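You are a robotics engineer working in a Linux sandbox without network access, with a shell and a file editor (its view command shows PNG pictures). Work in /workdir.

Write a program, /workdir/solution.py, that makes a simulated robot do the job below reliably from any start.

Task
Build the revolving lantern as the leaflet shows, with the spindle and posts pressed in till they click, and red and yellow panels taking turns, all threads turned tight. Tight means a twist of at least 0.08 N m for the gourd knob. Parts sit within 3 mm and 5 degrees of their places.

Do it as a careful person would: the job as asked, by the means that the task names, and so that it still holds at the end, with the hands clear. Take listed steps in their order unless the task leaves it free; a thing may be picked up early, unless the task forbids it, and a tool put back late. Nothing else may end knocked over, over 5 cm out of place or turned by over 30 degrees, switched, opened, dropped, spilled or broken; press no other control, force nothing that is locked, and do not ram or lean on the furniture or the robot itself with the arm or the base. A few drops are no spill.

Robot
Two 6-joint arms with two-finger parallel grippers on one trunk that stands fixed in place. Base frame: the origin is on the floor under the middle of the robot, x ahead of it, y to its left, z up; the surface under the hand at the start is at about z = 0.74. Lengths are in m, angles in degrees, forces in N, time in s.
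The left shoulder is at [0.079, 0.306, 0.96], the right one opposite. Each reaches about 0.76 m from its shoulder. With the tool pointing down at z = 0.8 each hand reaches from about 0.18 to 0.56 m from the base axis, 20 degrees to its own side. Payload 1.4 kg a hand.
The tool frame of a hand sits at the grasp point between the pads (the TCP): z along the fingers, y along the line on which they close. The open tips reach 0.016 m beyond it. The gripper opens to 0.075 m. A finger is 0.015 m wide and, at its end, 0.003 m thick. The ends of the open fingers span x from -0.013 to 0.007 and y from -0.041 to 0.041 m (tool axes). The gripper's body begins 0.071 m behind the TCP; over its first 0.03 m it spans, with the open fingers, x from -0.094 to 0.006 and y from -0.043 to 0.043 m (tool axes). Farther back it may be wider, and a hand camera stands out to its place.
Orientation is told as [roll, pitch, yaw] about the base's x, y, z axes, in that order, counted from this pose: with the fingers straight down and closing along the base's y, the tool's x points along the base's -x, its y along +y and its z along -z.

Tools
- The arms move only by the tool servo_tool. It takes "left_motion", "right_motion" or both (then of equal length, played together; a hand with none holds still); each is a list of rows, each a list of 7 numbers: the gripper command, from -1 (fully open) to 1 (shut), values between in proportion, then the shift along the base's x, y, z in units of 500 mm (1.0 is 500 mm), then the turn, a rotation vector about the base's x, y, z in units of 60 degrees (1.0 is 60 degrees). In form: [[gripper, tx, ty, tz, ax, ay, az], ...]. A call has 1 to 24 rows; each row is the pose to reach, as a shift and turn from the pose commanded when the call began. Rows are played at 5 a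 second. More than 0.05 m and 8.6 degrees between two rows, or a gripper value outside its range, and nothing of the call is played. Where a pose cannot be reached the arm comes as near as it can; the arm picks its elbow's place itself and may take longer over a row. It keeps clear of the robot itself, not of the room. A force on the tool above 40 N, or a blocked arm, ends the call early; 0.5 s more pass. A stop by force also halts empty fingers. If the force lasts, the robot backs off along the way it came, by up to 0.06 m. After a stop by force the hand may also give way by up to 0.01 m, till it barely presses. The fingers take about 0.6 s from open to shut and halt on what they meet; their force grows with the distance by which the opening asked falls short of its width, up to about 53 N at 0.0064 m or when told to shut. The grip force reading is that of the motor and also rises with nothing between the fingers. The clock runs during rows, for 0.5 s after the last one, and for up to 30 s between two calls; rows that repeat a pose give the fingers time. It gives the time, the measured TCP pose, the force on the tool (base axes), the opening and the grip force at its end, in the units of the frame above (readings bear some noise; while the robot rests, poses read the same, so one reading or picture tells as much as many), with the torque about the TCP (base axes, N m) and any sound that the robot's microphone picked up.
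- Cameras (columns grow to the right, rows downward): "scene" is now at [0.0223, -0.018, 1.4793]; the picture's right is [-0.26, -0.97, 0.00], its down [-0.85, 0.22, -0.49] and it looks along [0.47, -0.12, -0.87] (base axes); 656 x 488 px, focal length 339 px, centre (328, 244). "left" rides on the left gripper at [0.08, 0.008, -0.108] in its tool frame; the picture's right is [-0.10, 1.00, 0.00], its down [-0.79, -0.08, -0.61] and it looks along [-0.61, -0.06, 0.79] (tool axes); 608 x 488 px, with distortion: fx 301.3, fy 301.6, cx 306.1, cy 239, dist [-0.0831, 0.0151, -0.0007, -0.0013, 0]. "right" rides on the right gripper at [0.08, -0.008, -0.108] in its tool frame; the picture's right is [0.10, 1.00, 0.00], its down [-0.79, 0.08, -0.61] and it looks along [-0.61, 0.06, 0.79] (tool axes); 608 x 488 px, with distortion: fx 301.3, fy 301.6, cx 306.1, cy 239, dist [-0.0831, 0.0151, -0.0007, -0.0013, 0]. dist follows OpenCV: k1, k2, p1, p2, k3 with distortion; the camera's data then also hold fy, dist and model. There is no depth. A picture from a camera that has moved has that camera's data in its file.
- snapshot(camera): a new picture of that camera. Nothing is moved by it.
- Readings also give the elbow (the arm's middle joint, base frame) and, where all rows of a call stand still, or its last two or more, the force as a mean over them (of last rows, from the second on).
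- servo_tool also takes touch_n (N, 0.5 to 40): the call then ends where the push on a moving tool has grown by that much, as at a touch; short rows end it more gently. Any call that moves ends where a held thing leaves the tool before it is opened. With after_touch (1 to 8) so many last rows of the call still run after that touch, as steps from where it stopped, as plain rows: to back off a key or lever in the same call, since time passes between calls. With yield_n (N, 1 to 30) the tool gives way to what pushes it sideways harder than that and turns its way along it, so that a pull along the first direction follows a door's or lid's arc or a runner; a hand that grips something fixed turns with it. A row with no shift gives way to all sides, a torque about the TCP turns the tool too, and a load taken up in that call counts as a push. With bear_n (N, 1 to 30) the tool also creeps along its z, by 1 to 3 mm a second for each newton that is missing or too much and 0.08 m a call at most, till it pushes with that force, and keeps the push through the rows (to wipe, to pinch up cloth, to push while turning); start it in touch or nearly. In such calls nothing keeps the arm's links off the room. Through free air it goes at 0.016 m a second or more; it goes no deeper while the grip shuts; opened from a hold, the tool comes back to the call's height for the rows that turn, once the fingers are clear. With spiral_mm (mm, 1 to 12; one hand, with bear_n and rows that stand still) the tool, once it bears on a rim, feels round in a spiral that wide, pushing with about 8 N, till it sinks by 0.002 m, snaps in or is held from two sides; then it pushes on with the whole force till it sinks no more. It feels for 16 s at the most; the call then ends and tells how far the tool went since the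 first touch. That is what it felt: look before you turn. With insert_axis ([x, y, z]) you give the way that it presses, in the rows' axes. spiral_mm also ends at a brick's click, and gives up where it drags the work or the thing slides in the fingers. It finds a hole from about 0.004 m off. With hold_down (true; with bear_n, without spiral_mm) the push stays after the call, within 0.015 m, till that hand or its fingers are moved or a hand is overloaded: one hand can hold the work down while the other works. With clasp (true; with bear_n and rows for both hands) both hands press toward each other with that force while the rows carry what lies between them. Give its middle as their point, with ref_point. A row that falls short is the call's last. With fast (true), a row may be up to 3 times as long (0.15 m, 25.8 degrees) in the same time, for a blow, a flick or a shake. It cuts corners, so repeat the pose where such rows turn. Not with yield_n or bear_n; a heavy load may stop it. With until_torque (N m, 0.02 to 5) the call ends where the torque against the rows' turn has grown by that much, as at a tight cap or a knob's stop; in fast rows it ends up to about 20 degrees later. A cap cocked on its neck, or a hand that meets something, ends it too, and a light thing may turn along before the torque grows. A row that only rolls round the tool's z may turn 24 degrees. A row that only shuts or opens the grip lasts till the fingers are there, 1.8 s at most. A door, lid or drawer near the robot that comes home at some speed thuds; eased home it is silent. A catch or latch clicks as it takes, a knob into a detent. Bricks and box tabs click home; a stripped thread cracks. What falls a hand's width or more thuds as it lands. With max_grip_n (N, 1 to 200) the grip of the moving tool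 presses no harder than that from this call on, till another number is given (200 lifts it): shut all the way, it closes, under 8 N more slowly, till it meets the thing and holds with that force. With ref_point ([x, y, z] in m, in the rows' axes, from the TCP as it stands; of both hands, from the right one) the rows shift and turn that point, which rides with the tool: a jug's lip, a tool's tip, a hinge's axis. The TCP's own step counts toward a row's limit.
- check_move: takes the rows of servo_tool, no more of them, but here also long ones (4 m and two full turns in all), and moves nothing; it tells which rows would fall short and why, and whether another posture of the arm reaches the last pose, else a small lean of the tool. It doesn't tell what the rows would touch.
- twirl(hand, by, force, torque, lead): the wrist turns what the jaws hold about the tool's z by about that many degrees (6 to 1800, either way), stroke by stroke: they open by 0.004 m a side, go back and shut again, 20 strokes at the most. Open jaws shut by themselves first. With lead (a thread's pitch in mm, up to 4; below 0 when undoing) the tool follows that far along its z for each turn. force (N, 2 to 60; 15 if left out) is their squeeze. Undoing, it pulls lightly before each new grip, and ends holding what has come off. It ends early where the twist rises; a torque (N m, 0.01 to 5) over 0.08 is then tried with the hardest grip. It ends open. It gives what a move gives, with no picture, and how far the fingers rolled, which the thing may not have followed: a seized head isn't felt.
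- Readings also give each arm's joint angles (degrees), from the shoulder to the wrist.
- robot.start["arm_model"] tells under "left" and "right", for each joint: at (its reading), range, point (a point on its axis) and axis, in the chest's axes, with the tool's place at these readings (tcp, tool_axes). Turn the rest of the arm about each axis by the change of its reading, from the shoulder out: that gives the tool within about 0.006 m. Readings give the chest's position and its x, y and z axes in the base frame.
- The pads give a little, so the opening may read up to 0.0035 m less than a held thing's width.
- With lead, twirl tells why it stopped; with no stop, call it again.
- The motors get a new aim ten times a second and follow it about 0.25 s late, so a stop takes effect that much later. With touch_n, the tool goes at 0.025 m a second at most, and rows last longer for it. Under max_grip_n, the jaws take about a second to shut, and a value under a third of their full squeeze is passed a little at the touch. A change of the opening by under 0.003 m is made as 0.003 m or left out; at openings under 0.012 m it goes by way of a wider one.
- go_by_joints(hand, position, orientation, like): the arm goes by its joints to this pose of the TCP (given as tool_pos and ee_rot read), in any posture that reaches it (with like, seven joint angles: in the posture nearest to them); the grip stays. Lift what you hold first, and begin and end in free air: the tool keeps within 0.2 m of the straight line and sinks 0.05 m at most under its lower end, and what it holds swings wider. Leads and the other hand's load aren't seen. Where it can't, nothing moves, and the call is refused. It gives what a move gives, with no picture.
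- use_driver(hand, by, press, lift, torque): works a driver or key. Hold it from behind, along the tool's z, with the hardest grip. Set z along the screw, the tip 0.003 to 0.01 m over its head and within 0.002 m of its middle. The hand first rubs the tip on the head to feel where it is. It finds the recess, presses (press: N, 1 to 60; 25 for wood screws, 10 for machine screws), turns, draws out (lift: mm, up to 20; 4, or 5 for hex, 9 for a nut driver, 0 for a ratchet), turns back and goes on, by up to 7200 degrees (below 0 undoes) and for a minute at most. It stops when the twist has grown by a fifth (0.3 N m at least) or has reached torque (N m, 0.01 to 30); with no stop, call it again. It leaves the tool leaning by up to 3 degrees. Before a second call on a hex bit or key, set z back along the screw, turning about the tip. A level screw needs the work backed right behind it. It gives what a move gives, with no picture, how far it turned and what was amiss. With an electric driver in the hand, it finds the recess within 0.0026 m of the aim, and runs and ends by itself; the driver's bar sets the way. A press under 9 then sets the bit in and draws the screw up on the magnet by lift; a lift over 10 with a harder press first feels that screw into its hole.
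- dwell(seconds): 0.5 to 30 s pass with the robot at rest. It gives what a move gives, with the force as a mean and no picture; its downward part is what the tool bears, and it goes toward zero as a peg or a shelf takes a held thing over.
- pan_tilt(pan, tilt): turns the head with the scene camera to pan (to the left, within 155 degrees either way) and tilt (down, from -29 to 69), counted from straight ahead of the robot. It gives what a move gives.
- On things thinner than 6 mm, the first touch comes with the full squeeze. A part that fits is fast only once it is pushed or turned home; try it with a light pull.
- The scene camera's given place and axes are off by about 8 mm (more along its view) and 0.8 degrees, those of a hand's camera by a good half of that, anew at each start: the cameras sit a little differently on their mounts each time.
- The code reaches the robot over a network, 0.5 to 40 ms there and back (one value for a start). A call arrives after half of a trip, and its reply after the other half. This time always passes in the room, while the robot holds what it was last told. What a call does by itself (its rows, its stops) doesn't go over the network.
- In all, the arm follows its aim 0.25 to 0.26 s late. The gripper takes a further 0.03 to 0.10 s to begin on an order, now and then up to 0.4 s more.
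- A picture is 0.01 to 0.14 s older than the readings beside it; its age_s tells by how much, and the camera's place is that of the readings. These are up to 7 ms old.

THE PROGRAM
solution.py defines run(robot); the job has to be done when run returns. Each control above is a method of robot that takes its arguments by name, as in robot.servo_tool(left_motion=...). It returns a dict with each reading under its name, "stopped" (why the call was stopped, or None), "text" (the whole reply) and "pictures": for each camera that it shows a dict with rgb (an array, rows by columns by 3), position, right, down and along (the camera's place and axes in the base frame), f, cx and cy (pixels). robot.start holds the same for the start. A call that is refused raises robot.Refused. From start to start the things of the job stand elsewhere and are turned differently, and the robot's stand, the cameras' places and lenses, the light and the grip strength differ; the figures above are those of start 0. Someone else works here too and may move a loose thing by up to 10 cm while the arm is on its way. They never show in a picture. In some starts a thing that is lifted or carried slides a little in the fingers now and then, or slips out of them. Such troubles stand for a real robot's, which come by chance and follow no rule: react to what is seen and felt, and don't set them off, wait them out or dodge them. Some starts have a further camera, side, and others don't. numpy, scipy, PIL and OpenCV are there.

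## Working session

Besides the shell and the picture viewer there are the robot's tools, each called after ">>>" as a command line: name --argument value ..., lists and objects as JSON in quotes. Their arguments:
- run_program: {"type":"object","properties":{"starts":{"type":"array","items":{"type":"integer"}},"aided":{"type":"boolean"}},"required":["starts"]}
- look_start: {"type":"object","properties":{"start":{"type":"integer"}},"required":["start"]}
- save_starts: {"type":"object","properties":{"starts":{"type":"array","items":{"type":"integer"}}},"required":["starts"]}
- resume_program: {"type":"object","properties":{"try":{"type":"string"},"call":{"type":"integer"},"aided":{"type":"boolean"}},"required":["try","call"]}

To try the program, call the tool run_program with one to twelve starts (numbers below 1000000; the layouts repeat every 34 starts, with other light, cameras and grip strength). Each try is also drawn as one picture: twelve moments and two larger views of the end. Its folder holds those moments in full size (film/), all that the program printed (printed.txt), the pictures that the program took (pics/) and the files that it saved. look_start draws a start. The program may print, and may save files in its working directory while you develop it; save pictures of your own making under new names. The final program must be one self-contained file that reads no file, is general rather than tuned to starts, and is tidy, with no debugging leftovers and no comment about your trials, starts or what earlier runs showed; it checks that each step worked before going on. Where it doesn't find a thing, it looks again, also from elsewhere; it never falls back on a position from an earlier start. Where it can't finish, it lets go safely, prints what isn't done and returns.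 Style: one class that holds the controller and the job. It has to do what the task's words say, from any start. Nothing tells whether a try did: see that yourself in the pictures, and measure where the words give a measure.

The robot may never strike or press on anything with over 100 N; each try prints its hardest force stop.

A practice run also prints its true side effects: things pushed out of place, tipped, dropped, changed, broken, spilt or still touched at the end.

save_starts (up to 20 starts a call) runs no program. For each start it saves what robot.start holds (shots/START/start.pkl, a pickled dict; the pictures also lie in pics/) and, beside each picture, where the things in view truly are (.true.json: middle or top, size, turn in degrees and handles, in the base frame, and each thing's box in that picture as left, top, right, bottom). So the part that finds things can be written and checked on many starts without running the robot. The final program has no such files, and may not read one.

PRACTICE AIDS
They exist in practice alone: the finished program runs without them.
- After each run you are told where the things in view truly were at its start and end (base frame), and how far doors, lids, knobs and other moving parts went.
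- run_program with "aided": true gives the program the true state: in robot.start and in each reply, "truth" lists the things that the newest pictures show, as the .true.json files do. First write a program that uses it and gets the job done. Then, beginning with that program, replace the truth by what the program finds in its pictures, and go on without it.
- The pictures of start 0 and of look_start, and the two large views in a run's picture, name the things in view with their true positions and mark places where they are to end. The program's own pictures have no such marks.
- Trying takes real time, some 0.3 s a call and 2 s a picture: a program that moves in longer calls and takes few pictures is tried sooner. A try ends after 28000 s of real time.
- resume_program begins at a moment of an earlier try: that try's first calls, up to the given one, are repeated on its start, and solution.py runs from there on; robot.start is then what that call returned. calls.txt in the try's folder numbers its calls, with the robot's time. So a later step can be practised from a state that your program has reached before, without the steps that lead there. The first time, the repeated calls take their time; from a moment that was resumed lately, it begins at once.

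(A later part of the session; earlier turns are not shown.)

```bash
cd /workdir && sed -n 1,500p src/f_job.py
```

```text
# ---------------------------------------------------------------- the job

ALL_ROUND = np.arange(0, 360, 15)
LANTERN_SITE = np.array([0.316, -0.048, TABLE])
KNOB_HOME = 34.2 * MM
KNOB_THREAD = 1.0 * MM
KNOB_TWIST = 0.16
KNOB_HOLD = -8


def upright(yaws):
    return turn(z=np.asarray(yaws))


def lying(middle, height):
    """Resting poses of a thing on its side, from the heights (mm) of its middle and of its axis."""
    return upright(ALL_ROUND) @ shift(-middle * MM, 0, height * MM) @ turn(y=90)


# For each kind of thing: the region (x0, x1, y0, y1) and the resting poses it is looked for in.
WHOLE_TABLE = (0.15, 0.8, -0.8, 0.5)
SEARCH = {
    "base": ((0.2, 0.65, -0.4, 0.35), upright(range(-30, 30, 10))),
    "post rack": ((0.35, 0.65, -0.1, 0.6), upright([0])),
    "panel rack": ((0.35, 0.65, -0.65, 0.05), upright([0])),
    "crown": ((0.15, 0.7, -0.3, 0.6), upright(range(0, 60, 8))),
    "rotor": (WHOLE_TABLE, np.r_[upright([0]), lying(25, 52)[::2]]),
    "leaflet": ((0.45, 0.85, -0.45, 0.45), upright(range(-32, 33, 4))),
    "ring": (WHOLE_TABLE, upright(range(0, 120, 20))),
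    "knob": (WHOLE_TABLE, np.r_[lying(16, 14), upright([0])]),
    "spindle": (WHOLE_TABLE, lying(55, 5.9)),
    "post": (WHOLE_TABLE, lying(78, 9.1) @ turn(z=30)),
    "panel": (WHOLE_TABLE, lying(62, 1.5) @ turn(z=90)),
}


def grasps(height, yaws, pitches, width, opening, approach, lift=30, back=0, at=(0, 0), ranked=True,
           presses=False):
    """Ways to take a part, coming down on it; if ranked, the first pitch is best. Lengths are in mm."""
    yaw, pitch = grid(yaws, pitches)
    back = np.resize(back, len(pitch))
    poses = tool_pose(np.r_[at, height] * MM, yaw, pitch) @ shift((-pitch / 6).clip(0, 4) * MM, 0, -back * MM)
    return Record(poses=poses, costs=ranked * abs(pitch - pitches[0]) / 10, width=width * MM,
                  opening=opening * MM, approach=approach * MM, lift=lift * MM, presses=presses)


GRASPS = {
    "base": grasps(36.5, ALL_ROUND, (0, -10, -20), 22, 50, 35, 10),
    "spindle": grasps(113, (-30, -15, 0, 15, 30), (-22, -15, -30, -38), 4.3, 21, 42, presses=True),
    "ring": grasps(19, ALL_ROUND, (18, 22), 56, 75, 45),
    "rotor": grasps(70, ALL_ROUND, (-5, -15, -25, -35, 5), 16.4, 50, 36),
    "post": grasps(128, CORNERS, (-20, -10, -27, -34), 18, 30, 55, presses=True),
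    "panel": grasps(113, (0, 180), (-25, -18, -12, -32, -40, -46, -52), 3, 22, 40, 35,
                    back=(0, 0, 0, 0, -5, -9, -12)),
    "crown": grasps(28, ALL_ROUND, (-10, 0, -20, -30), 29.2, 56, 45),
    "knob": grasps(23, ALL_ROUND, (KNOB_HOLD,), 28, 50, 34),
}
SLANTS = (-52, -55, 47, 50, 54)
FROM_THE_SIDE = (90, -90, 75, -75, 105, -105, 60, -60, 120, -120, 130, -130)

# Ways to take a part that lies on its side so that the same hold can set it upright.
RIGHTING = {
    "spindle": grasps(78, (0, 180), SLANTS, 11.8, 30, 40, back=17, ranked=False, presses=True),
    "rotor": grasps(68, (0, 180), SLANTS, 16.4, 44, 40, ranked=False),
    "post": grasps(118, (-30, 150), SLANTS, 19.4, 40, 40, back=13, ranked=False, presses=True),
    "knob": grasps(15, (0, 180), (-52, -54, 47, 49), 28, 48, 40, back=8, ranked=False),
}

# Ways to take a part that is badly placed, only to set it down again at a better spot.
FETCHING = {
    "spindle": [grasps(52, (0, 180), FROM_THE_SIDE, 11.8, 30, 40, back=14, ranked=False)],
    "ring": [grasps(20, ALL_ROUND, (0, -15, -25, -35), 56, 75, 45)]
    + [grasps(25, range(0, 360, 8), (-20, 0, -30, -38, -44), 10, 24, 40, back=9, at=candle)
       for candle in polygon(CANDLE_RADIUS, 3)],
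    "post": [grasps(78, (-30, 150), FROM_THE_SIDE, 19.4, 40, 40, back=11, ranked=False)],
    "knob": [grasps(15, (0, 180), FROM_THE_SIDE, 28, 48, 40, back=8, ranked=False)],
}


def fitting(height, clear, entry, yaws=ALL_ROUND, radius=0.0, clicks=False):
    """How a part goes on: its seats, and the heights (mm) over them where it is free and where it enters."""
    return Record(seats=shift(radius, 0, height * MM) @ upright(yaws), clear=clear * MM,
                  entry=entry * MM, clicks=clicks)


FITTINGS = {
    "spindle": fitting(18.3, 14.7, 14.7, clicks=True),
    "ring": fitting(18, 126, 15),
    "rotor": fitting(77.7, 66, 18),
    "post": fitting(18.5, 13.2, 13.2, CORNERS + 30, SOCKET_RADIUS, clicks=True),
    "panel": fitting(31.8, 134, 128, (90, -90), APOTHEM * MM),
    "crown": fitting(159.7, 15, 15, CORNERS),
    "knob": fitting(39.7, 4, 4),
}
RACK_FITTING = fitting(0, 19, 19)
IN_SEAT = doubt_of(2.0, 2.0)


def strain(joints):
    """A cost that grows toward the joints' limits, and is infinite close to them."""
    margin = joint_margin(joints)
    return np.where(margin > 3, ((18 - margin).clip(0) / 10) ** 2 + (joints[..., 5] / 100) ** 2, np.inf)


def crowding(room):
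    """A cost that grows as the room round the hand shrinks, and is infinite when none is left."""
    return np.where(room > 0.0015, ((0.016 - room).clip(0) / 0.008) ** 2, np.inf)


def push_costs(hand, joints):
    """A cost for each firm push that the robot would refuse to give at these joint angles."""
    costs = 0
    for force, cost in ((24, 30), (30, 5), (36, 2)):
        pushed = pushing(hand, joints, force)
        costs += cost * ((joint_margin(pushed) < 3) | (trunk_room(hand, pushed, 0.02) < 0.004))
    return costs


def screened(hulls, eyes, targets):
    """Whether a hull lies in the line of sight from each eye to its target."""
    return gaps_to(hulls, np.linspace(eyes, targets, 16, axis=-2)[..., :-2, :], 0, 0.003).min(-1) < 0.002


def parked(hand):
    return tool_pose((0.2, 0.53 * SIDE[hand], 1.0), 45 * SIDE[hand], -10)


def raised(pose, height):
    return shift(z=height) @ pose


def apart(pose, other):
    return np.linalg.norm(pose[..., :3, 3] - other[..., :3, 3], axis=-1)


def tally(things):
    """How many edge points of these things the last fit has found, and how many were in view."""
    return np.sum([(thing.count, thing.total) for thing in things], axis=0)


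def agrees(things):
    """Whether the last fit has found these things, but for one at most that may have been moved."""
    whole = tally(things)
    rests = [whole - tally([thing for thing in things if rides_on(thing, root)])
             for root in things if root.parent is None and root.seen < 0.25]
    return whole[0] > 0.4 * whole[1] or any(count > 0.55 * total > 40 for count, total in rests)


def offset_from(seat, thing):
    return (placed(thing) - placed(seat))[:3, 3]


def holding_at(arm, seat, height=0.0):
    """Where the arm's tool stands when its load is this high over a seat."""
    return raised(placed(seat), height) @ inverse(arm.grip.pose @ arm.load.pose)


def lose(thing, seats):
    """Gives up a thing's place; it may yet be found in one of these seats, if it was right over it."""
    thing.haunts = [seat for seat in seats
                    if seat.parent is not None and np.hypot(*offset_from(seat, thing)[:2]) < 0.01]
    hang(thing, None)
    thing.known = False


def turning_poses(arm, point):
    """The longest clockwise turn that the hand can make on the knob at a point; 2 degrees apart."""
    poses = tool_pose(point, np.arange(300, -300, -2.0), KNOB_HOLD)
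    able = joint_margin(joints_for(arm, poses)) > 6
    if not able.any():
        raise RuntimeError(f"the {arm.name} hand can't turn the knob")
    runs = np.split(np.arange(len(poses)), np.flatnonzero(np.diff(able)) + 1)
    return poses[max(runs, key=lambda run: able[run].sum())]


class LanternBuilder:
    """Controls the two arms and does the job. A step that goes wrong raises RuntimeError."""

    def __init__(self, robot):
        self.robot = robot
        self.arms = {hand: make_arm(hand, robot.start) for hand in SIDE}
        self.kit = make_kit()
        self.base = self.kit["base"]
        self.generator = np.random.default_rng(0)
        self.redness = {f"panel {k + 1}": 0.0 for k in range(6)}
        self.pressing, self.pressed_in = None, set()
        self.note(robot.start)

    # ------------------------------------------------------------ moving

    def note(self, reply):
        """Takes over the readings of a reply."""
        self.reply = reply
        if any(word in str(reply.get("heard")) for word in ("snap", "click")):
            self.pressed_in.add(self.pressing)
        for hand, arm in self.arms.items():
            arm.width = reply[hand + "_gripper_width"]
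            arm.tool.solids = finger_solids(arm.width)
            set_reading(arm, read_pose(reply, hand))
        return reply

    def can_play(self, arm, commands):
        return "fall short" not in self.robot.check_move(**as_rows(arm, commands))["text"]

    def servo(self, arm, commands, **options):
        """Plays these commanded poses as rows; returns whether all of them were played."""
        for first in range(0, len(commands), 24):
            part = commands[first:first + 24]
            reply = self.note(self.robot.servo_tool(**as_rows(arm, part), **options))
            stopped = reply["stopped"] or any("out of reach" in key for key in reply)
            arm.command, arm.sag = (arm.read, np.zeros((2, 3))) if stopped else (part[-1], arm.sag)
            self.check_load(arm)
            if stopped:
                return False
        return True

    def check_load(self, arm):
        thing = arm.load
        if thing is not None and arm.width < 0.3 * arm.plan.ways.width:
            arm.load = None
            lose(thing, arm.plan.seats)
            raise RuntimeError(f"the {thing.name} has slipped out of the fingers")

    def move(self, arm, *poses, pace=1.0, rest=0, touching=False, **options):
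        """Moves the tool in straight lines through true poses, then rests for some rows.

        Unless something may be touching, what the arm stays behind is taken as its sag.
        """
        commands = [arm.command]
        for pose in poses:
            commands += in_steps(np.array([commands[-1], stepped(reading_for(arm, pose), arm.sag)]), pace)
        done = self.servo(arm, commands[1:] + commands[-1:] * rest, **options)
        if not touching:
            arm.sag += 0.8 * (step_between(arm.read, arm.command) - arm.sag)
        return done

    def free_route(self, arm, pose, opening):
        """Joint angles by which the arm gets to a pose, clear of everything known; or None."""
        goal, other, width = joints_for(arm, pose), self.other(arm), max(arm.width, opening)
        hulls = arm_hulls(other, other.joints)
        if joint_margin(goal) < 0 or gaps_to(hulls, *arm_balls(arm, goal, width, arm.load)).min() <= 0:
            return None
        return find_route(arm, goal, hulls + self.hulls(arm.tool), width)

    def try_travel(self, arm, pose, opening=0.0):
        """Takes the tool to a pose, opening empty fingers on the way; False if no way is free."""
        route = self.free_route(arm, pose, opening)
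        if route is None:
            return False
        if opening and arm.load is None:
            arm.opening = opening
        commands = [arm.command]
        for start, end in zip(route, route[1:]):
            reads = links(arm.name, np.linspace(start, end, 24)[1:])[-1]
            commands += in_steps(np.array(commands[-1:] + [stepped(read, arm.sag) for read in reads]))
        if not self.servo(arm, commands[1:] + commands[-1:]):
            raise RuntimeError(f"the {arm.name} hand was stopped on its way")
        arm.sag += 0.5 * (step_between(arm.read, arm.command) - arm.sag)
        return True

    def travel(self, arm, pose, opening=0.0):
        """Takes the tool to a pose; if the other arm is in the way, that one is parked first."""
        other = self.other(arm)
        if not (self.try_travel(arm, pose, opening)
                or self.try_travel(other, parked(other.name)) and self.try_travel(arm, pose, opening)):
            raise RuntimeError(f"the {arm.name} hand finds no free way")

    def settle(self, arm, pose, point=(0, 0, 0), tolerance=0.0005, tries=4):
        """Corrects the tool till a point that rides with it stands over its place."""
        for _ in range(tries):
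            miss = carry(pose, point) - carry(arm.tool.pose, point)
            if np.hypot(*miss[:2]) < tolerance and abs(miss[2]) < 0.002:
                break
            self.move(arm, pose)

    def set_jaws(self, arm, opening, **options):
        arm.opening = opening
        self.servo(arm, [arm.command], **options)

    def park(self, arm):
        if apart(arm.tool.pose, parked(arm.name)) > 0.05:
            self.travel(arm, parked(arm.name))

    def other(self, arm):
        return self.arms["left" if arm.name == "right" else "right"]

    def empty_hands(self, y):
        """The arms that hold nothing, the one nearer to this side first."""
        arms = [arm for arm in self.arms.values() if arm.load is None]
        return sorted(arms, key=lambda arm: -SIDE[arm.name] * y)

    def things(self):
        """The things whose places are known."""
        return [thing for thing in self.kit.values() if is_known(thing)]

    def family(self, root):
        return [root] + [thing for thing in self.kit.values()
                         if thing is not root and rides_on(thing, root)]

    def hulls(self, but=None):
        return hulls_of(thing for thing in self.things() if not rides_on(thing, but))

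    # ------------------------------------------------------------ seeing

    def hand_view(self, arm):
        picture = self.robot.snapshot(camera=arm.name)["pictures"][arm.name]
        return make_view(picture, arm.eye, [each.tool for each in self.arms.values()] + self.things())

    def scene_view(self):
        picture = self.robot.snapshot(camera="scene")["pictures"]["scene"]
        eye = frame(camera_pose(picture), doubt=doubt_of([6, 6, 10], 0.6))
        view = make_view(picture, eye, self.things())
        fit([(view, view.bodies)], [eye], search=True)
        return view

    def look(self, arm, *loose, watched=False):
        """Takes a picture with the hand's camera and corrects the arm, its load and the things.

        When watched, the other hand's picture of the same moment is fitted along with it.
        """
        arms = [arm, self.other(arm)] if watched else [arm]
        views = [self.hand_view(each) for each in arms]
        if not self.explain(arms, views, loose):
            for each in arms:
                each.tool.doubt = each.tool.doubt + play_of(each)
            self.explain(arms, views, loose)
        return views[0]

    def explain(self, arms, views, loose):
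        """Fits the arms and the things to their views; keeps the fit, and says so, if it agrees with them."""
        arm = arms[0]
        around = [thing for thing in self.things() if thing.kind not in ("trunk", "leaflet")
                  and not any(rides_on(thing, each.grip) for each in self.arms.values())]
        movable = [thing for thing in around if thing.parent is None or any(thing is it for it in loose)]
        free = [each.tool for each in arms] + movable
        priors = [item.pose.copy() for item in free]
        rough_fit(views[0], around, [arm.tool] + movable)
        for watcher, view in zip(arms[1:], views[1:]):
            rough_fit(view, around, [watcher.tool])
        held, gripped, slid = [], [], []
        if arm.load is not None:
            held, gripped, slid = [arm.load], [arm.grip], [self.find_load(arm, views)]
        covariance = fit([(view, around + held) for view in views], free + gripped, priors + slid)
        if agrees(around):
            for k, each in enumerate(arms):
                learn_faults(each, covariance[6 * k:6 * k + 6, 6 * k:6 * k + 6])
        else:
            for item, prior in zip(free + gripped, priors + slid):
                item.pose = prior
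        return agrees(around)

    def find_load(self, arm, views):
        """Fits the load in the fingers, also as if it had slid; returns where it is expected there."""
        grip, sights = arm.grip, [(view, [arm.load]) for view in views[::-1]]
        before, doubt, fits = grip.pose, grip.doubt, []
        for merit, grip.doubt in ((1.12, doubt), (1.0, SLID_IN_GRIP)):
            grip.pose = before
            fit(sights, [grip], search=True, reaches=(4, 2.5, 2))
            fits.append((merit * (arm.load.count + 20) * arm.load.seen, grip.pose))
        slid = fits[1][0] > fits[0][0]
        grip.pose, grip.doubt = fits[int(slid)][1], doubt
        return grip.pose if slid else before

    def confirm(self, arm, thing, watched=False):
        """Looks, and makes sure that a thing, and all loose things in plain view, are where they were."""
        place = frame(thing.pose, thing.parent)
        view = self.look(arm, thing, watched=watched)
        missing = thing.count < 0.25 * thing.total - 5
        for root in self.things():
            if root.parent is None and root.kind in GRASPS:
                (count, total), needed, pose = tally(self.family(root)), rides_on(thing, root), root.pose
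                if count <= 0.5 * total if needed else count < 0.25 * total > 25:
                    moved = self.find(view, root, pose) and apart(pose, root.pose) > 0.004
                    if moved and (needed or root.seen > 0.5) or needed and not root.known:
                        raise RuntimeError(f"the {root.name} is not where it was")
                    root.pose, root.known = pose, True
        if missing and thing.parent is not None:
            lose(thing, [place])
            raise RuntimeError(f"the {thing.name} is not seen in its place")

    def viewpoint(self, arm, targets, hulls, distances, worker=None):
        """A free tool pose from which the hand's camera sees these points.

        If the other hand is to work there at a pose, the view goes past it, best from the side.
        """
        uniform, count, screens = self.generator.uniform, 3000, self.hulls()
        poses = tool_pose((0, 0, 0), uniform(-180, 180, count), uniform(-45, 10, count))
        sights = np.c_[uniform(-0.55, -0.2, count), uniform(-0.35, 0.35, count), np.ones(count)]
        sights = np.einsum("nij,nj->ni", poses[:, :3, :3], sights)
        sights /= np.linalg.norm(sights, axis=1, keepdims=True)
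        distance = uniform(*distances, count)
        eyes = targets.mean(0) - distance[:, None] * sights
        poses[:, :3, 3] = eyes - poses[:, :3, :3] @ arm.eye.pose[:3, 3]
        joints = solve(arm.name, poses)
        costs = strain(joints) + 10 * distance + joint_distance(arm.joints, joints)
        costs[(outreach(joints) < 0.1) | (poses[:, 0, 3] < 0.13)] = np.inf
        if worker is not None:
            costs += 4 * (sights @ turn(z=heading(worker))[:3, 0]) ** 2 + 4 * sights[:, 2] ** 2
            screens += hulls_of([Record(parent=None, pose=worker, hulls=[HAND_HULL])])
        for best in np.argsort(costs)[:1200].reshape(2, -1):
            joints = joints_for(arm, poses[best])
            seen = carry(inverse(poses[best] @ arm.eye.pose), targets)
            unseen = (abs(seen[..., 1]) > 0.68 * seen[..., 2]) | screened(screens, eyes[best, None], targets)
            totals = (costs[best] + strain(joints) + 8 * unseen.mean(1)
                      + crowding(clearance(arm, joints, hulls, FULL_OPENING) - 0.024))
            if np.isfinite(totals.min()):
                return poses[best[totals.argmin()]]
        return None

    def inspect(self, targets, *loose, arm=None):
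        """Looks at these points from a distance; returns the view, or None if no hand can."""
        for arm in [arm] if arm else self.empty_hands(targets[:, 1].mean()):
            self.park(self.other(arm))
            spot = self.viewpoint(arm, targets, self.hulls(), (0.26, 0.45))
            if spot is not None and self.try_travel(arm, spot, FULL_OPENING):
                return self.look(arm, *loose)
        return None

    def watch(self, arm, poses, target):
        """Brings the other hand, if it can, to see from the side what this one does at the last pose."""
        watcher, hulls = self.other(arm), self.hulls()
        for pose in [arm.tool.pose, *poses]:
            for rise in (0, 0.08):
                hulls += arm_hulls(arm, joints_for(arm, raised(pose, rise)))
        for _ in range(3):
            spot = self.viewpoint(watcher, target[None], hulls, (0.24, 0.5), poses[-1])
            if spot is not None and self.try_travel(watcher, spot, FULL_OPENING):
                return True
        self.park(watcher)
        return False

    def find(self, view, thing, near=None):
        """Looks for a thing in this view, all over the table or near a pose; returns whether it is found."""
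        (region, rests), bodies = SEARCH[thing.kind], self.family(thing)
        before = thing.pose
        if thing is self.base:
            rests = turn(z=heading(before)) @ rests
        if thing.kind == "panel rack" and not any(self.redness.values()):
            view = red_as_yellow(view)
        if near is not None:
            region = np.repeat(near[:2, 3], 2) + (-0.13, 0.13, -0.13, 0.13)
        guesses = locate(view, bodies, region, rests, 0.008 if thing.kind == "leaflet" else 0.004)
        others = [body for body in view.bodies if not rides_on(body, thing)]
        view.bodies[:], fits = others + bodies, []
        for score, pose in guesses[:6]:
            if score >= 0.7 * guesses[0][0]:
                thing.pose = pose
                thing.doubt = on_table(thing, 5, 5)
                fit([(view, bodies)], [thing], search=True, reaches=(4, 3, 2))
                fits.append((thing.seen * thing.count * np.sqrt(score), thing.seen, score, thing.pose))
        _, thing.seen, score, thing.pose = max(fits, key=lambda entry: entry[0])
        thing.doubt = on_table(thing)
        thing.known = score > 0.2 and (thing.seen > 0.3 or thing.kind == "leaflet")
        if not thing.known:
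            thing.pose, view.bodies[:] = before, others
        return thing.known

    def sort_panels(self, view):
        """Adds what a view shows of the panels' colours; the three reddest count as red."""
        for name in self.redness:
            self.redness[name] += redness(view, self.kit[name])
        for rank, name in enumerate(sorted(self.redness, key=self.redness.get)):
            self.kit[name].solids[1].colour = "yellow" if rank < 3 else "red"

    def calibrate(self, arm):
        """Finds where the hand's camera truly sits, from how it sees the fingers before two backgrounds."""
        self.park(arm)
        views = [make_view(reply["pictures"][arm.name], arm.eye, [arm.tool])
                 for reply in (self.robot.start, self.robot.snapshot(camera=arm.name))]
        sights, fits = [(fingers_only(view), [arm.tool]) for view in views], []
        for depth in (-16, -8, 0, 8, 16):
            arm.eye.pose = arm.mount @ shift(z=depth * MM)
            fit(sights, [arm.eye], search=True)
            fit(sights, [arm.eye], [arm.mount])
            fits.append((arm.tool.seen, arm.eye.pose))
        seen, arm.eye.pose = max(fits, key=lambda entry: entry[0])
        if seen < 0.4:
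            raise RuntimeError(f"the {arm.name} camera does not make out its fingers")

    def survey(self):
        """Finds the things on the table from the head, and ties each arm's readings to them."""
        for arm in self.arms.values():
            self.calibrate(arm)
        view = self.scene_view()
        for name in ("base", "post rack", "panel rack", "crown", "rotor", "leaflet", "ring", "knob"):
            self.find(view, self.kit[name])
        self.sort_panels(view)
        bodies = [thing for thing in self.things() if thing.kind != "trunk"]
        roots = [thing for thing in bodies if thing.parent is None]
        for thing in roots:
            thing.doubt = 25 * thing.doubt
        fit([(view, bodies)], [view.eye] + roots, reaches=(3, 2, 2))
        for thing in roots:
            thing.doubt = thing.doubt / 25
        for name in ("base", "post rack", "panel rack"):
            self.seek(self.kit[name])
        for arm in self.arms.values():
            view = self.inspect(self.base.pose[None, :3, 3], arm=arm)
```

```bash
cd /workdir && sed -n 501,990p src/f_job.py
```

```text
            if view is not None:
                self.sort_panels(view)

    def seek(self, thing):
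        """Makes sure that a thing's place is known: from the head, else from the hands."""
        thing = lineage(thing)[-1]
        if is_known(thing):
            return
        for seat in thing.haunts:
            thing.parent, thing.pose, thing.doubt = seat.parent, seat.pose, IN_SEAT
            middle = carry(placed(thing), thing.skin.mean(0))
            if self.inspect(middle[None], thing) is not None and thing.seen > 0.4:
                return
            lose(thing, [])
        for arm in self.arms.values():
            self.park(arm)
        view = self.scene_view()
        if not self.find(view, thing):
            self.scan(thing, view)

    def scan(self, thing, overview):
        """Searches the table patch by patch, first where the thing was and where the head can't see."""
        cells = np.column_stack(grid(np.arange(0.2, 0.7, 0.02), np.arange(-0.7, 0.5, 0.02), TABLE + 0.01))
        x, y, _ = carry(inverse(self.kit["leaflet"].pose), cells).T
        cells = cells[((x < -0.02) | (abs(y) > 0.21) | (not is_known(self.kit["leaflet"])))
                      & (gaps_to(self.hulls(), cells, 0) > 0.015)]
        odds = np.where(in_sight(overview, cells), 0.03, 1) * np.where(cells[:, 1] < 0, 1, 0.2)
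        odds += 3 * (np.linalg.norm(cells - thing.pose[:3, 3], axis=1) < 0.08)
        close = np.linalg.norm(cells - cells[:, None], axis=2) < 0.065
        for _ in range(14):
            patch = close[(close @ odds).argmax()]
            targets = cells[patch & (odds > 0.3 * odds[patch].max())]
            view = self.inspect(targets)
            odds[patch] *= 0.5
            if view is not None:
                if self.find(view, thing, shift(*targets.mean(0))):
                    return
                odds[in_sight(view, cells) & (abs(cells - targets.mean(0)) < 0.12).all(1)] *= 0.2
        raise RuntimeError(f"the {thing.name} is nowhere to be seen")

    # ------------------------------------------------------------ planning

    def reach_costs(self, arm, poses, holds, ways, height, hulls, pressed=False):
        """What it costs the arm to come down from a height, for each pose of a thing and each hold."""
        tools = (poses[:, None] @ holds).reshape(-1, 4, 4)
        able = np.flatnonzero(joint_margin(solve(arm.name, tools)) > -3)
        costs = np.full(len(tools), np.inf)
        if len(able):
            joints = np.array([joints_for(arm, raised(tools[able], rise)) for rise in (0, height / 3, height)])
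            strains = strain(joints).max(0)
            able, joints = able[np.isfinite(strains)], joints[:, np.isfinite(strains)]
            costs[able] = strains[np.isfinite(strains)]
        if len(able):
            room = np.min([clearance(arm, row, hulls, ways.opening) for row in joints], 0)
            eyes = (tools[able] @ arm.eye.pose)[:, :3, 3]
            costs[able] += crowding(room) + screened(hulls, eyes, poses[able // len(holds), :3, 3] + 0.02 * UP)
            costs[able] += push_costs(arm.name, joints[0]) if pressed else 0
        return costs.reshape(len(poses), -1)

    def lift_for(self, thing, pose, ways):
        """How high a thing has to be lifted from this pose to come free."""
        in_lantern = thing is not self.base and np.hypot(*(pose - placed(self.base))[:2, 3]) < 0.1
        return FITTINGS[thing.kind].clear + 0.012 if in_lantern else ways.lift

    def plans(self, thing, starts, goals, hover, ways, goal_costs=0.0):
        """For each start, the best hand, grasp and goal for taking a thing to one of the goals."""
        hulls, best = self.hulls(thing), [Record(cost=np.inf)] * len(starts)
        rise, hover = np.maximum([self.lift_for(thing, starts[0], ways), hover], ways.approach)
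        for arm in self.empty_hands(0):
            picks = ways.costs + self.reach_costs(arm, starts, ways.poses, ways, rise, hulls)
            usable = np.flatnonzero(np.isfinite(picks).any(0))
            if not len(usable):
                continue
            places = self.reach_costs(arm, goals, ways.poses[usable], ways, hover, hulls, ways.presses).T
            places += goal_costs
            for start, totals in enumerate(picks[:, usable] + places.min(1)):
                k = totals.argmin()
                if totals[k] < best[start].cost:
                    best[start] = Record(cost=totals[k], arm=arm, ways=ways, grasp=ways.poses[usable[k]],
                                         goal=places[k].argmin())
        return best

    def plan(self, thing, goals, hover, ways, goal_costs=0.0):
        return self.plans(thing, placed(thing)[None], goals, hover, ways, goal_costs)[0]

    def free_spots(self, thing, rests):
        """Resting poses for a small thing at a few roomy spots in the easy reach of the nearer hand."""
        side = 1 if placed(thing)[1, 3] > 0.05 else -1
        x, y = grid(np.arange(0.24, 0.42, 0.02), np.arange(0.12, 0.46, 0.02) if side > 0
                    else np.arange(-0.66, -0.2, 0.02))
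        room = gaps_to(self.hulls(thing), np.c_[x, y, 0 * x + 0.78], 0, 0.12)
        merits = (np.minimum(room, np.hypot(x - LANTERN_SITE[0], y - LANTERN_SITE[1]) - 0.13)
                  - 0.3 * abs(np.hypot(x - 0.06, y - 0.3 * side) - 0.3))
        spots = []
        for _ in range(3):
            k = merits.argmax()
            spots.append(shift(x[k], y[k], TABLE) @ rests)
            merits[np.hypot(x - x[k], y - y[k]) < 0.05] = -np.inf
        return np.concatenate(spots)

    def prepare(self, thing, goals, hover, goal_costs=0.0):
        """Plans a thing's way to one of the goals; one that lies badly is first fetched nearer."""
        ways = (GRASPS if lean(placed(thing)) < 45 else RIGHTING).get(thing.kind)
        if ways is None:
            raise RuntimeError(f"the fingers can't take the {thing.name} as it lies")
        plan = self.plan(thing, goals, hover, ways, goal_costs)
        if plan.cost > 9 and thing.parent is None and thing.kind in FETCHING:
            x, y, _ = carry(thing.pose, thing.skin.mean(0))
            spots = self.free_spots(thing, upright(ALL_ROUND[::2]) @ shift(-x, -y, -TABLE) @ thing.pose)
            onward = np.array([each.cost for each in self.plans(thing, spots, goals, hover, ways, goal_costs)])
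            detour = min((self.plan(thing, spots, 0.03, others, onward) for others in FETCHING[thing.kind]),
                         key=lambda each: each.cost)
            if np.isfinite(detour.cost) and onward[detour.goal] < plan.cost - 2:
                self.relocate(thing, detour, spots[detour.goal])
                plan = self.plan(thing, goals, hover, ways, goal_costs)
        if not np.isfinite(plan.cost):
            raise RuntimeError(f"no hand can bring the {thing.name} to its place")
        return plan

    # ------------------------------------------------------------ taking and placing

    def take(self, thing, plan):
        """Takes hold of a thing and lifts it clear of what it stood in."""
        arm, ways = plan.arm, plan.ways
        self.travel(arm, raised(placed(thing) @ plan.grasp, ways.approach), ways.opening)
        self.confirm(arm, thing)
        goal = placed(thing) @ plan.grasp
        self.settle(arm, raised(goal, ways.approach - 0.006), tolerance=0.0015, tries=2)
        self.move(arm, raised(goal, 0.003), pace=0.5)
        self.confirm(arm, thing)
        self.settle(arm, placed(thing) @ plan.grasp, tolerance=0.001, tries=3)
        self.set_jaws(arm, 0.0)
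        if not 0.3 * ways.width < arm.width < ways.width + 0.004:
            self.withdraw(arm, ways.opening, ways.approach)
            raise RuntimeError(f"the fingers have missed the {thing.name}")
        lift = self.lift_for(thing, placed(thing), ways)
        plan.seats = [frame(thing.pose, thing.parent)]
        arm.grip.pose, arm.load, arm.plan = np.eye(4), thing, plan
        arm.grip.doubt = ROUND_IN_GRIP if thing.kind == "knob" else IN_GRIP
        hang(thing, arm.grip)
        offset = to_twist(thing.pose @ plan.grasp) * (1, 0, 1, 0, 1, 0)
        thing.pose = from_twist(offset) @ inverse(plan.grasp)
        self.move(arm, raised(arm.tool.pose, lift), pace=0.4, rest=1)

    def withdraw(self, arm, opening, rise):
        self.set_jaws(arm, opening)
        self.move(arm, raised(arm.tool.pose, rise), pace=0.7)

    def let_go(self, arm, seat, rise=0.0):
        """Leaves the load in a seat, and looks whether it stays there."""
        thing, ways = arm.load, arm.plan.ways
        thing.parent, thing.pose, thing.known, arm.load = seat.parent, seat.pose, True, None
        thing.doubt = on_table(thing) if seat.parent is None else IN_SEAT
        self.withdraw(arm, ways.opening, max(ways.approach, rise))
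        self.confirm(arm, thing, watched=seat.parent is not None)

    def set_down(self, arm, pose, rest=None):
        """Lowers the load at a pose till the table bears it; from there it may tip into a resting pose."""
        spot = frame(pose)
        self.travel(arm, holding_at(arm, spot, arm.plan.ways.lift))
        self.move(arm, holding_at(arm, spot, 0.002), pace=0.3, rest=1, touching=True)
        for depth in np.arange(0.002, 0.03, 0.004):
            before = self.height(arm, spot)
            self.move(arm, holding_at(arm, spot, -depth), touching=True)
            if self.height(arm, spot) > before - 0.0015:
                break
        self.move(arm, holding_at(arm, spot, self.height(arm, spot)), touching=True)
        self.let_go(arm, frame(shift(*offset_from(spot, arm.load)[:2]) @ (pose if rest is None else rest)))

    def relocate(self, thing, plan, pose, rest=None):
        self.park(self.other(plan.arm))
        self.take(thing, plan)
        self.set_down(plan.arm, pose, rest)

    def put_back(self, arm):
        """Returns the load to where it was taken from."""
        seat = arm.plan.seats[0]
        if seat.parent is None:
            self.set_down(arm, seat.pose)
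        else:
            way = FITTINGS[arm.load.kind] if seat.parent is self.base else RACK_FITTING
            self.enter(arm, seat, way)
            self.lower(arm, seat)
            self.let_go(arm, seat)

    def free_hands(self):
        for arm in self.arms.values():
            if arm.load is not None:
                self.put_back(arm)

    def hand_over(self, thing, poses, angles):
        """Leaves a part in a free place of the lantern, if the other hand does better from there."""
        way, ways, base = FITTINGS[thing.kind], GRASPS[thing.kind], self.base
        goals, hover = base.pose @ poses, way.clear + 0.018
        direct = self.plan(thing, goals, hover, ways).cost
        stops = np.concatenate([turn(z=angle) @ way.seats for angle in angles])
        for part in self.family(base)[1:]:
            stops = stops[apart(stops, part.pose) > 0.015]
        if direct > 12:
            onward = np.array([each.cost for each in self.plans(thing, base.pose @ stops, goals, hover, ways)])
            plan = self.plan(thing, base.pose @ stops, hover, ways, onward)
            if plan.cost < direct - 3:
                seat = frame(stops[plan.goal], base)
                self.take(thing, plan)
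                self.enter(plan.arm, seat, way)
                if not way.clicks:
                    self.lower(plan.arm, seat)
                self.let_go(plan.arm, seat)

    def fetch(self, thing, parent, poses, hover):
        """Takes a part, unless it is in hand; returns the arm and the seat that it reaches best."""
        goals = placed(parent) @ poses
        for arm in self.arms.values():
            if arm.load is thing:
                hold, ways = inverse(arm.grip.pose @ thing.pose)[None], arm.plan.ways
                costs = self.reach_costs(arm, goals, hold, ways, hover, self.hulls(thing), ways.presses)
                if np.isfinite(costs.min()):
                    return arm, frame(poses[costs.argmin()], parent)
            if arm.load is not None:
                self.put_back(arm)
        plan = self.prepare(thing, goals, hover)
        self.take(thing, plan)
        return plan.arm, frame(poses[plan.goal], parent)

    def enter(self, arm, seat, way, poses=()):
        """Brings the load over its seat, with the other hand watching, and finds the way in."""
        thing = arm.load
        arm.plan.seats[1:] = [seat]
        poses = [*poses, holding_at(arm, seat, way.clear), holding_at(arm, seat)]
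        mouth = raised(placed(seat), way.entry)[:3, 3]
        watching = self.watch(arm, poses, mouth)
        self.travel(arm, holding_at(arm, seat, way.clear + 0.018))
        if not watching:
            self.watch(arm, poses, mouth)
        self.confirm(arm, lineage(seat)[-1], watched=True)
        if way.clear > way.entry + 0.002:
            self.settle(arm, holding_at(arm, seat, way.clear + 0.008), tolerance=0.0015, tries=2)
        for aside in ((0, 0), (0, 0), (1.2, 0), (-0.6, 1), (-0.6, -1)):
            aim = frame(shift(*np.multiply(aside, MM)) @ seat.pose, seat.parent)
            self.move(arm, holding_at(arm, aim, way.entry + 0.008), pace=0.5)
            self.look(arm, seat.parent, watched=True)
            self.settle(arm, holding_at(arm, aim, way.entry + 0.004), (arm.grip.pose @ thing.pose)[:3, 3])
            for depth in (0.009, 0.013):
                self.move(arm, holding_at(arm, aim, max(way.entry - depth, -0.003)), pace=0.08, touching=True)
                if self.height(arm, seat) < max(way.entry - 0.0045, 0.0018):
                    return
        raise RuntimeError(f"the {thing.name} does not go in")

    def height(self, arm, seat):
        return offset_from(seat, arm.load)[2]

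    def lower(self, arm, seat):
        """Lowers the load, which has entered, till it rests in its seat."""
        self.move(arm, holding_at(arm, seat, -0.004), pace=0.35, rest=1, touching=True)
        if abs(self.height(arm, seat)) > 0.0022:
            self.look(arm, watched=True)
            self.move(arm, holding_at(arm, seat, -0.008), pace=0.2, rest=1, touching=True)
            if self.height(arm, seat) > 0.003:
                raise RuntimeError(f"the {arm.load.name} does not go home")
            self.move(arm, holding_at(arm, seat, -0.001), touching=True)

    def press(self, arm, seat):
        """Pushes the load, which has entered, harder and harder till it clicks in."""
        name = self.pressing = arm.load.name
        self.move(arm, holding_at(arm, seat, -0.004), pace=0.35, rest=1, touching=True)
        aim = reading_for(arm, holding_at(arm, seat))
        for force in range(12, 50, 4):
            aim[2, 3] = arm.read[2, 3]
            command = stepped(links(arm.name, pushing(arm.name, solve(arm.name, aim), force))[-1], arm.sag)
            push = in_steps(np.array([arm.command, command]), 0.3)
            if name in self.pressed_in or not (self.can_play(arm, push) and self.servo(arm, push)):
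                break
        self.move(arm, holding_at(arm, seat, self.height(arm, seat).clip(0)), pace=0.6, touching=True)
        if name not in self.pressed_in:
            raise RuntimeError(f"the {name} does not click in")

    # ------------------------------------------------------------ the leaflet's steps

    def place_base(self):
        """Sets the base down where the hands reach all of its sides well."""
        base = self.base
        if base.parent is not None:
            self.free_hands()
        x, y = np.c_[base.pose[:2, 3], grid(np.arange(0.3, 0.46, 0.01), np.arange(-0.2, 0.11, 0.01))]
        skews = wrap(np.arctan2(y + 0.3, x - 0.06) / DEG - heading(base.pose), 60)
        sites = shift(x, y, TABLE) @ turn(z=heading(base.pose) + skews)
        costs = ((apart(sites, shift(*LANTERN_SITE)) / 0.022) ** 2
                 + crowding(gaps_to(self.hulls(base), sites[:, :3, 3] + 0.02 * UP, 0.118)))
        if costs[0] + (skews[0] / 3) ** 2 > costs.min() + 1.5:
            self.free_hands()
            best = np.argsort(costs)[:6]
            plan = self.prepare(base, sites[best], 0.01, costs[best])
            self.relocate(base, plan, sites[best[plan.goal]])

    def mount(self, name, angle=0):
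        """Puts a part on the lantern, at an angle round its axis."""
        thing = self.kit[name]
        way = FITTINGS[thing.kind]
        poses, middle = turn(z=angle) @ way.seats, shift(z=thing.skin[:, 2].mean())

        def sits():
            return thing.parent is self.base and (
                name in self.pressed_in if way.clicks else apart(poses[0] @ middle, thing.pose @ middle) < 0.003)

        self.seek(self.base)
        self.seek(thing)
        if name == "spindle" and thing.parent is not self.base:
            self.place_base()
        if thing.kind in ("post", "panel") and thing.parent is self.kit[thing.kind + " rack"]:
            self.hand_over(thing, poses, angle + CORNERS)
        if not sits():
            arm, seat = self.fetch(thing, self.base, poses, way.clear + 0.018)
            self.enter(arm, seat, way)
            (self.press if way.clicks else self.lower)(arm, seat)
            self.let_go(arm, seat, way.clear + 0.01 if name == "ring" else 0)
            if not sits():
                lose(thing, [seat])
                raise RuntimeError(f"the {name} does not seem to sit right")
        thing.pose = poses[abs(wrap(heading(poses) - heading(thing.pose))).argmin()]

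    def study_panels(self):
        """Takes a closer look at the colours of the panels, and at how each leans in the rack."""
        panels = [self.kit[name] for name in self.redness]
        view = self.inspect(np.array([carry(placed(panel), 0.1 * UP) for panel in panels]), *panels)
        if view is not None:
            self.sort_panels(view)

    def deal_panels(self):
        """The panels, each with the side of the lantern that suits it best: red ones first, hard ones early."""
        names, way = sorted(self.redness, key=self.redness.get, reverse=True), FITTINGS["panel"]
        costs = np.array([[self.plan(self.kit[name], self.base.pose @ turn(z=angle) @ way.seats,
                                     way.clear + 0.018, GRASPS["panel"]).cost for angle in CORNERS + 30]
                          for name in names]).clip(max=100)
        deals = [red + yellow for first in (0, 1) for red in permutations(range(first, 6, 2))
                 for yellow in permutations(range(1 - first, 6, 2))]
        best = min(deals, key=lambda sides: (costs[range(6), sides] ** 2).sum())
        order = sorted(range(6), key=lambda k: (k // 3, -costs[k, best[k]]))
        return [(names[k], CORNERS[best[k]] + 30) for k in order]

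    def stand_knob(self):
        """Sets the knob up on the table, so that it can be taken from above."""
        knob = self.kit["knob"]
        self.free_hands()
        self.seek(knob)
        if knob.parent is not None:
            return
        view = self.inspect(knob.pose[None, :3, 3])
        if view is not None and not self.find(view, knob, knob.pose):
            raise RuntimeError("the knob is not where it was")
        if lean(knob.pose) > 45:
            tilt, yaw = grid((-10, 10), ALL_ROUND)
            goals = self.free_spots(knob, shift(z=0.002) @ upright(yaw) @ turn(y=tilt))
            plan = self.prepare(knob, goals, 0.03)
            self.relocate(knob, plan, goals[plan.goal], shift(*goals[plan.goal][:2, 3], TABLE))
            if lean(knob.pose) > 45:
                raise RuntimeError("the knob has fallen over")

    def clear_site(self):
        """Takes the knob away from where the lantern will stand in the way of the hands."""
        knob = self.kit["knob"]
        if is_known(knob) and np.linalg.norm(placed(knob)[:3, 3] - LANTERN_SITE) < 0.25:
            self.stand_knob()

    def start_knob(self):
        """Sets the knob on the crown's stud; it is left in the fingers, ready to be turned."""
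        knob, crown, way = self.kit["knob"], self.kit["crown"], FITTINGS["knob"]
        if not any(arm.load is knob for arm in self.arms.values()):
            self.stand_knob()
        if knob.parent is not crown:
            arm, seat = self.fetch(knob, crown, way.seats, way.clear + 0.018)
            poses = turning_poses(arm, holding_at(arm, seat)[:3, 3])
            seat.pose = seat.pose @ turn(z=heading(poses[0]) - heading(holding_at(arm, seat)))
            self.enter(arm, seat, way, poses[::-25])
            knob.parent, knob.pose, arm.load = crown, seat.pose, None

    def screw_knob(self):
        """Turns the knob on, stroke by stroke with a light grip, till it is tight on the crown."""
        knob, crown = self.kit["knob"], self.kit["crown"]
        self.seek(self.base)
        if knob.parent is not crown:
            self.start_knob()
        arm = min(self.arms.values(), key=lambda arm: apart(arm.tool.pose, placed(knob)))
        drags = []
        for count in range(1, 25):
            poses = turning_poses(arm, carry(placed(knob), (0, 0, 0.023)))
            if apart(poses[0], arm.tool.pose) > 0.01:
                self.travel(arm, raised(poses[0], 0.034), 0.046)
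                self.confirm(arm, self.base, watched=True)
                self.move(arm, poses[0], pace=0.4)
                continue
            self.set_jaws(arm, 0.0, max_grip_n=10)
            free = self.move(arm, *raised(poses[::-8][::-1], -0.002), pace=2.2, touching=True,
                             fast=True, until_torque=0.12)
            if free:
                drags.append(self.reply[arm.name + "_moment"][2])
            tight = not free and self.tighten(arm, np.median(drags + [0.05]))
            self.set_jaws(arm, 0.046)
            reached = np.linalg.norm(poses - arm.tool.pose, axis=(1, 2)).argmin()
            knob.pose = raised(knob.pose, -KNOB_THREAD * reached / 180)
            if tight:
                self.move(arm, raised(arm.tool.pose, 0.03), pace=0.6)
            else:
                self.move(arm, *poses[:reached + 1:12][::-1], pace=3.15, rest=1, fast=True)
            if tight or count % 3 == 1:
                knob.doubt = doubt_of([0.3, 0.3, 2.0], 0.1)
                self.confirm(arm, knob, watched=True)
                knob.pose = shift(z=knob.pose[2, 3])
            if tight:
                if knob.pose[2, 3] > KNOB_HOME + 0.0025:
                    raise RuntimeError("the knob binds above its seat")
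                return
        raise RuntimeError("the knob does not come tight")

    def tighten(self, arm, drag):
        """Twists the knob on with a firm grip; returns whether it takes the twist beyond the drag."""
        self.set_jaws(arm, 0.0, max_grip_n=40)
        start, twists = raised(arm.command, -0.004), [0.0]
        for angle in range(1, 20):
            if not self.servo(arm, [stepped(start, (0 * UP, -angle * UP))]):
                break
            twists.append(self.reply[arm.name + "_moment"][2] - drag)
            if np.mean(twists[-2:]) > KNOB_TWIST:
                arm.command = raised(arm.command, 0.004)
                return True
        return False

    # ------------------------------------------------------------ the whole job

    def back_off(self):
        """Lifts the hands, with what they hold, straight out of whatever they are near."""
        for arm in self.arms.values():
            if arm.load is None and arm.opening == 0:
                self.set_jaws(arm, max(arm.width + 0.018, 0.02))
            for _ in range(5):
                if clearance(arm, arm.joints, self.hulls(arm.tool), arm.width, arm.load) > 0.012:
                    break
                self.move(arm, raised(arm.tool.pose, 0.035), pace=0.5)

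    def attempt(self, step, *arguments, tries=6):
        """Does a step, starting it afresh when something goes wrong; returns whether it is done."""
        for count in range(tries):
            try:
                if count:
                    self.back_off()
                step(*arguments)
                return True
            except (RuntimeError, self.robot.Refused) as trouble:
                print(f"Trouble: {trouble}.")
        return False

    def clear_hands(self):
        """Puts back what is still held and takes the hands away from the work."""
        for arm in self.arms.values():
            if arm.load is not None and not self.attempt(self.put_back, arm, tries=2) and arm.load is not None:
                self.attempt(self.lay_down, arm, tries=2)
        for arm in self.arms.values():
            self.attempt(self.park, arm, tries=3)

    def lay_down(self, arm):
        """Leaves the load on a free spot of the table."""
        self.set_down(arm, self.free_spots(arm.load, upright([heading(placed(arm.load))]))[0])

    def steps(self):
        """The job in the leaflet's order: what each step is to achieve, and how it is done."""
        yield "the parts are found", self.survey
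        self.attempt(self.clear_site, tries=2)
        for name in ("spindle", "ring", "rotor"):
            yield f"the {name} is fitted", self.mount, name
        for k, angle in enumerate(sorted(CORNERS, key=lambda angle: (self.base.pose @ turn(z=angle))[1, 0])):
            yield f"post {k + 1} is pressed in", self.mount, f"post {k + 1}", angle
        self.attempt(self.study_panels, tries=2)
        for name, angle in self.deal_panels():
            yield f"all {self.kit[name].solids[1].colour} panels are fitted", self.mount, name, angle
        yield "the crown is fitted", self.mount, "crown"
        yield "the knob is screwed tight", self.screw_knob

    def build(self):
        for aim, *step in self.steps():
            if not self.attempt(*step):
                self.attempt(self.back_off, tries=2)
                self.clear_hands()
                print(f"Not done: the job has stopped before {aim}; the later steps are left, too.")
                return
        self.clear_hands()
        print("The lantern is built.")
```

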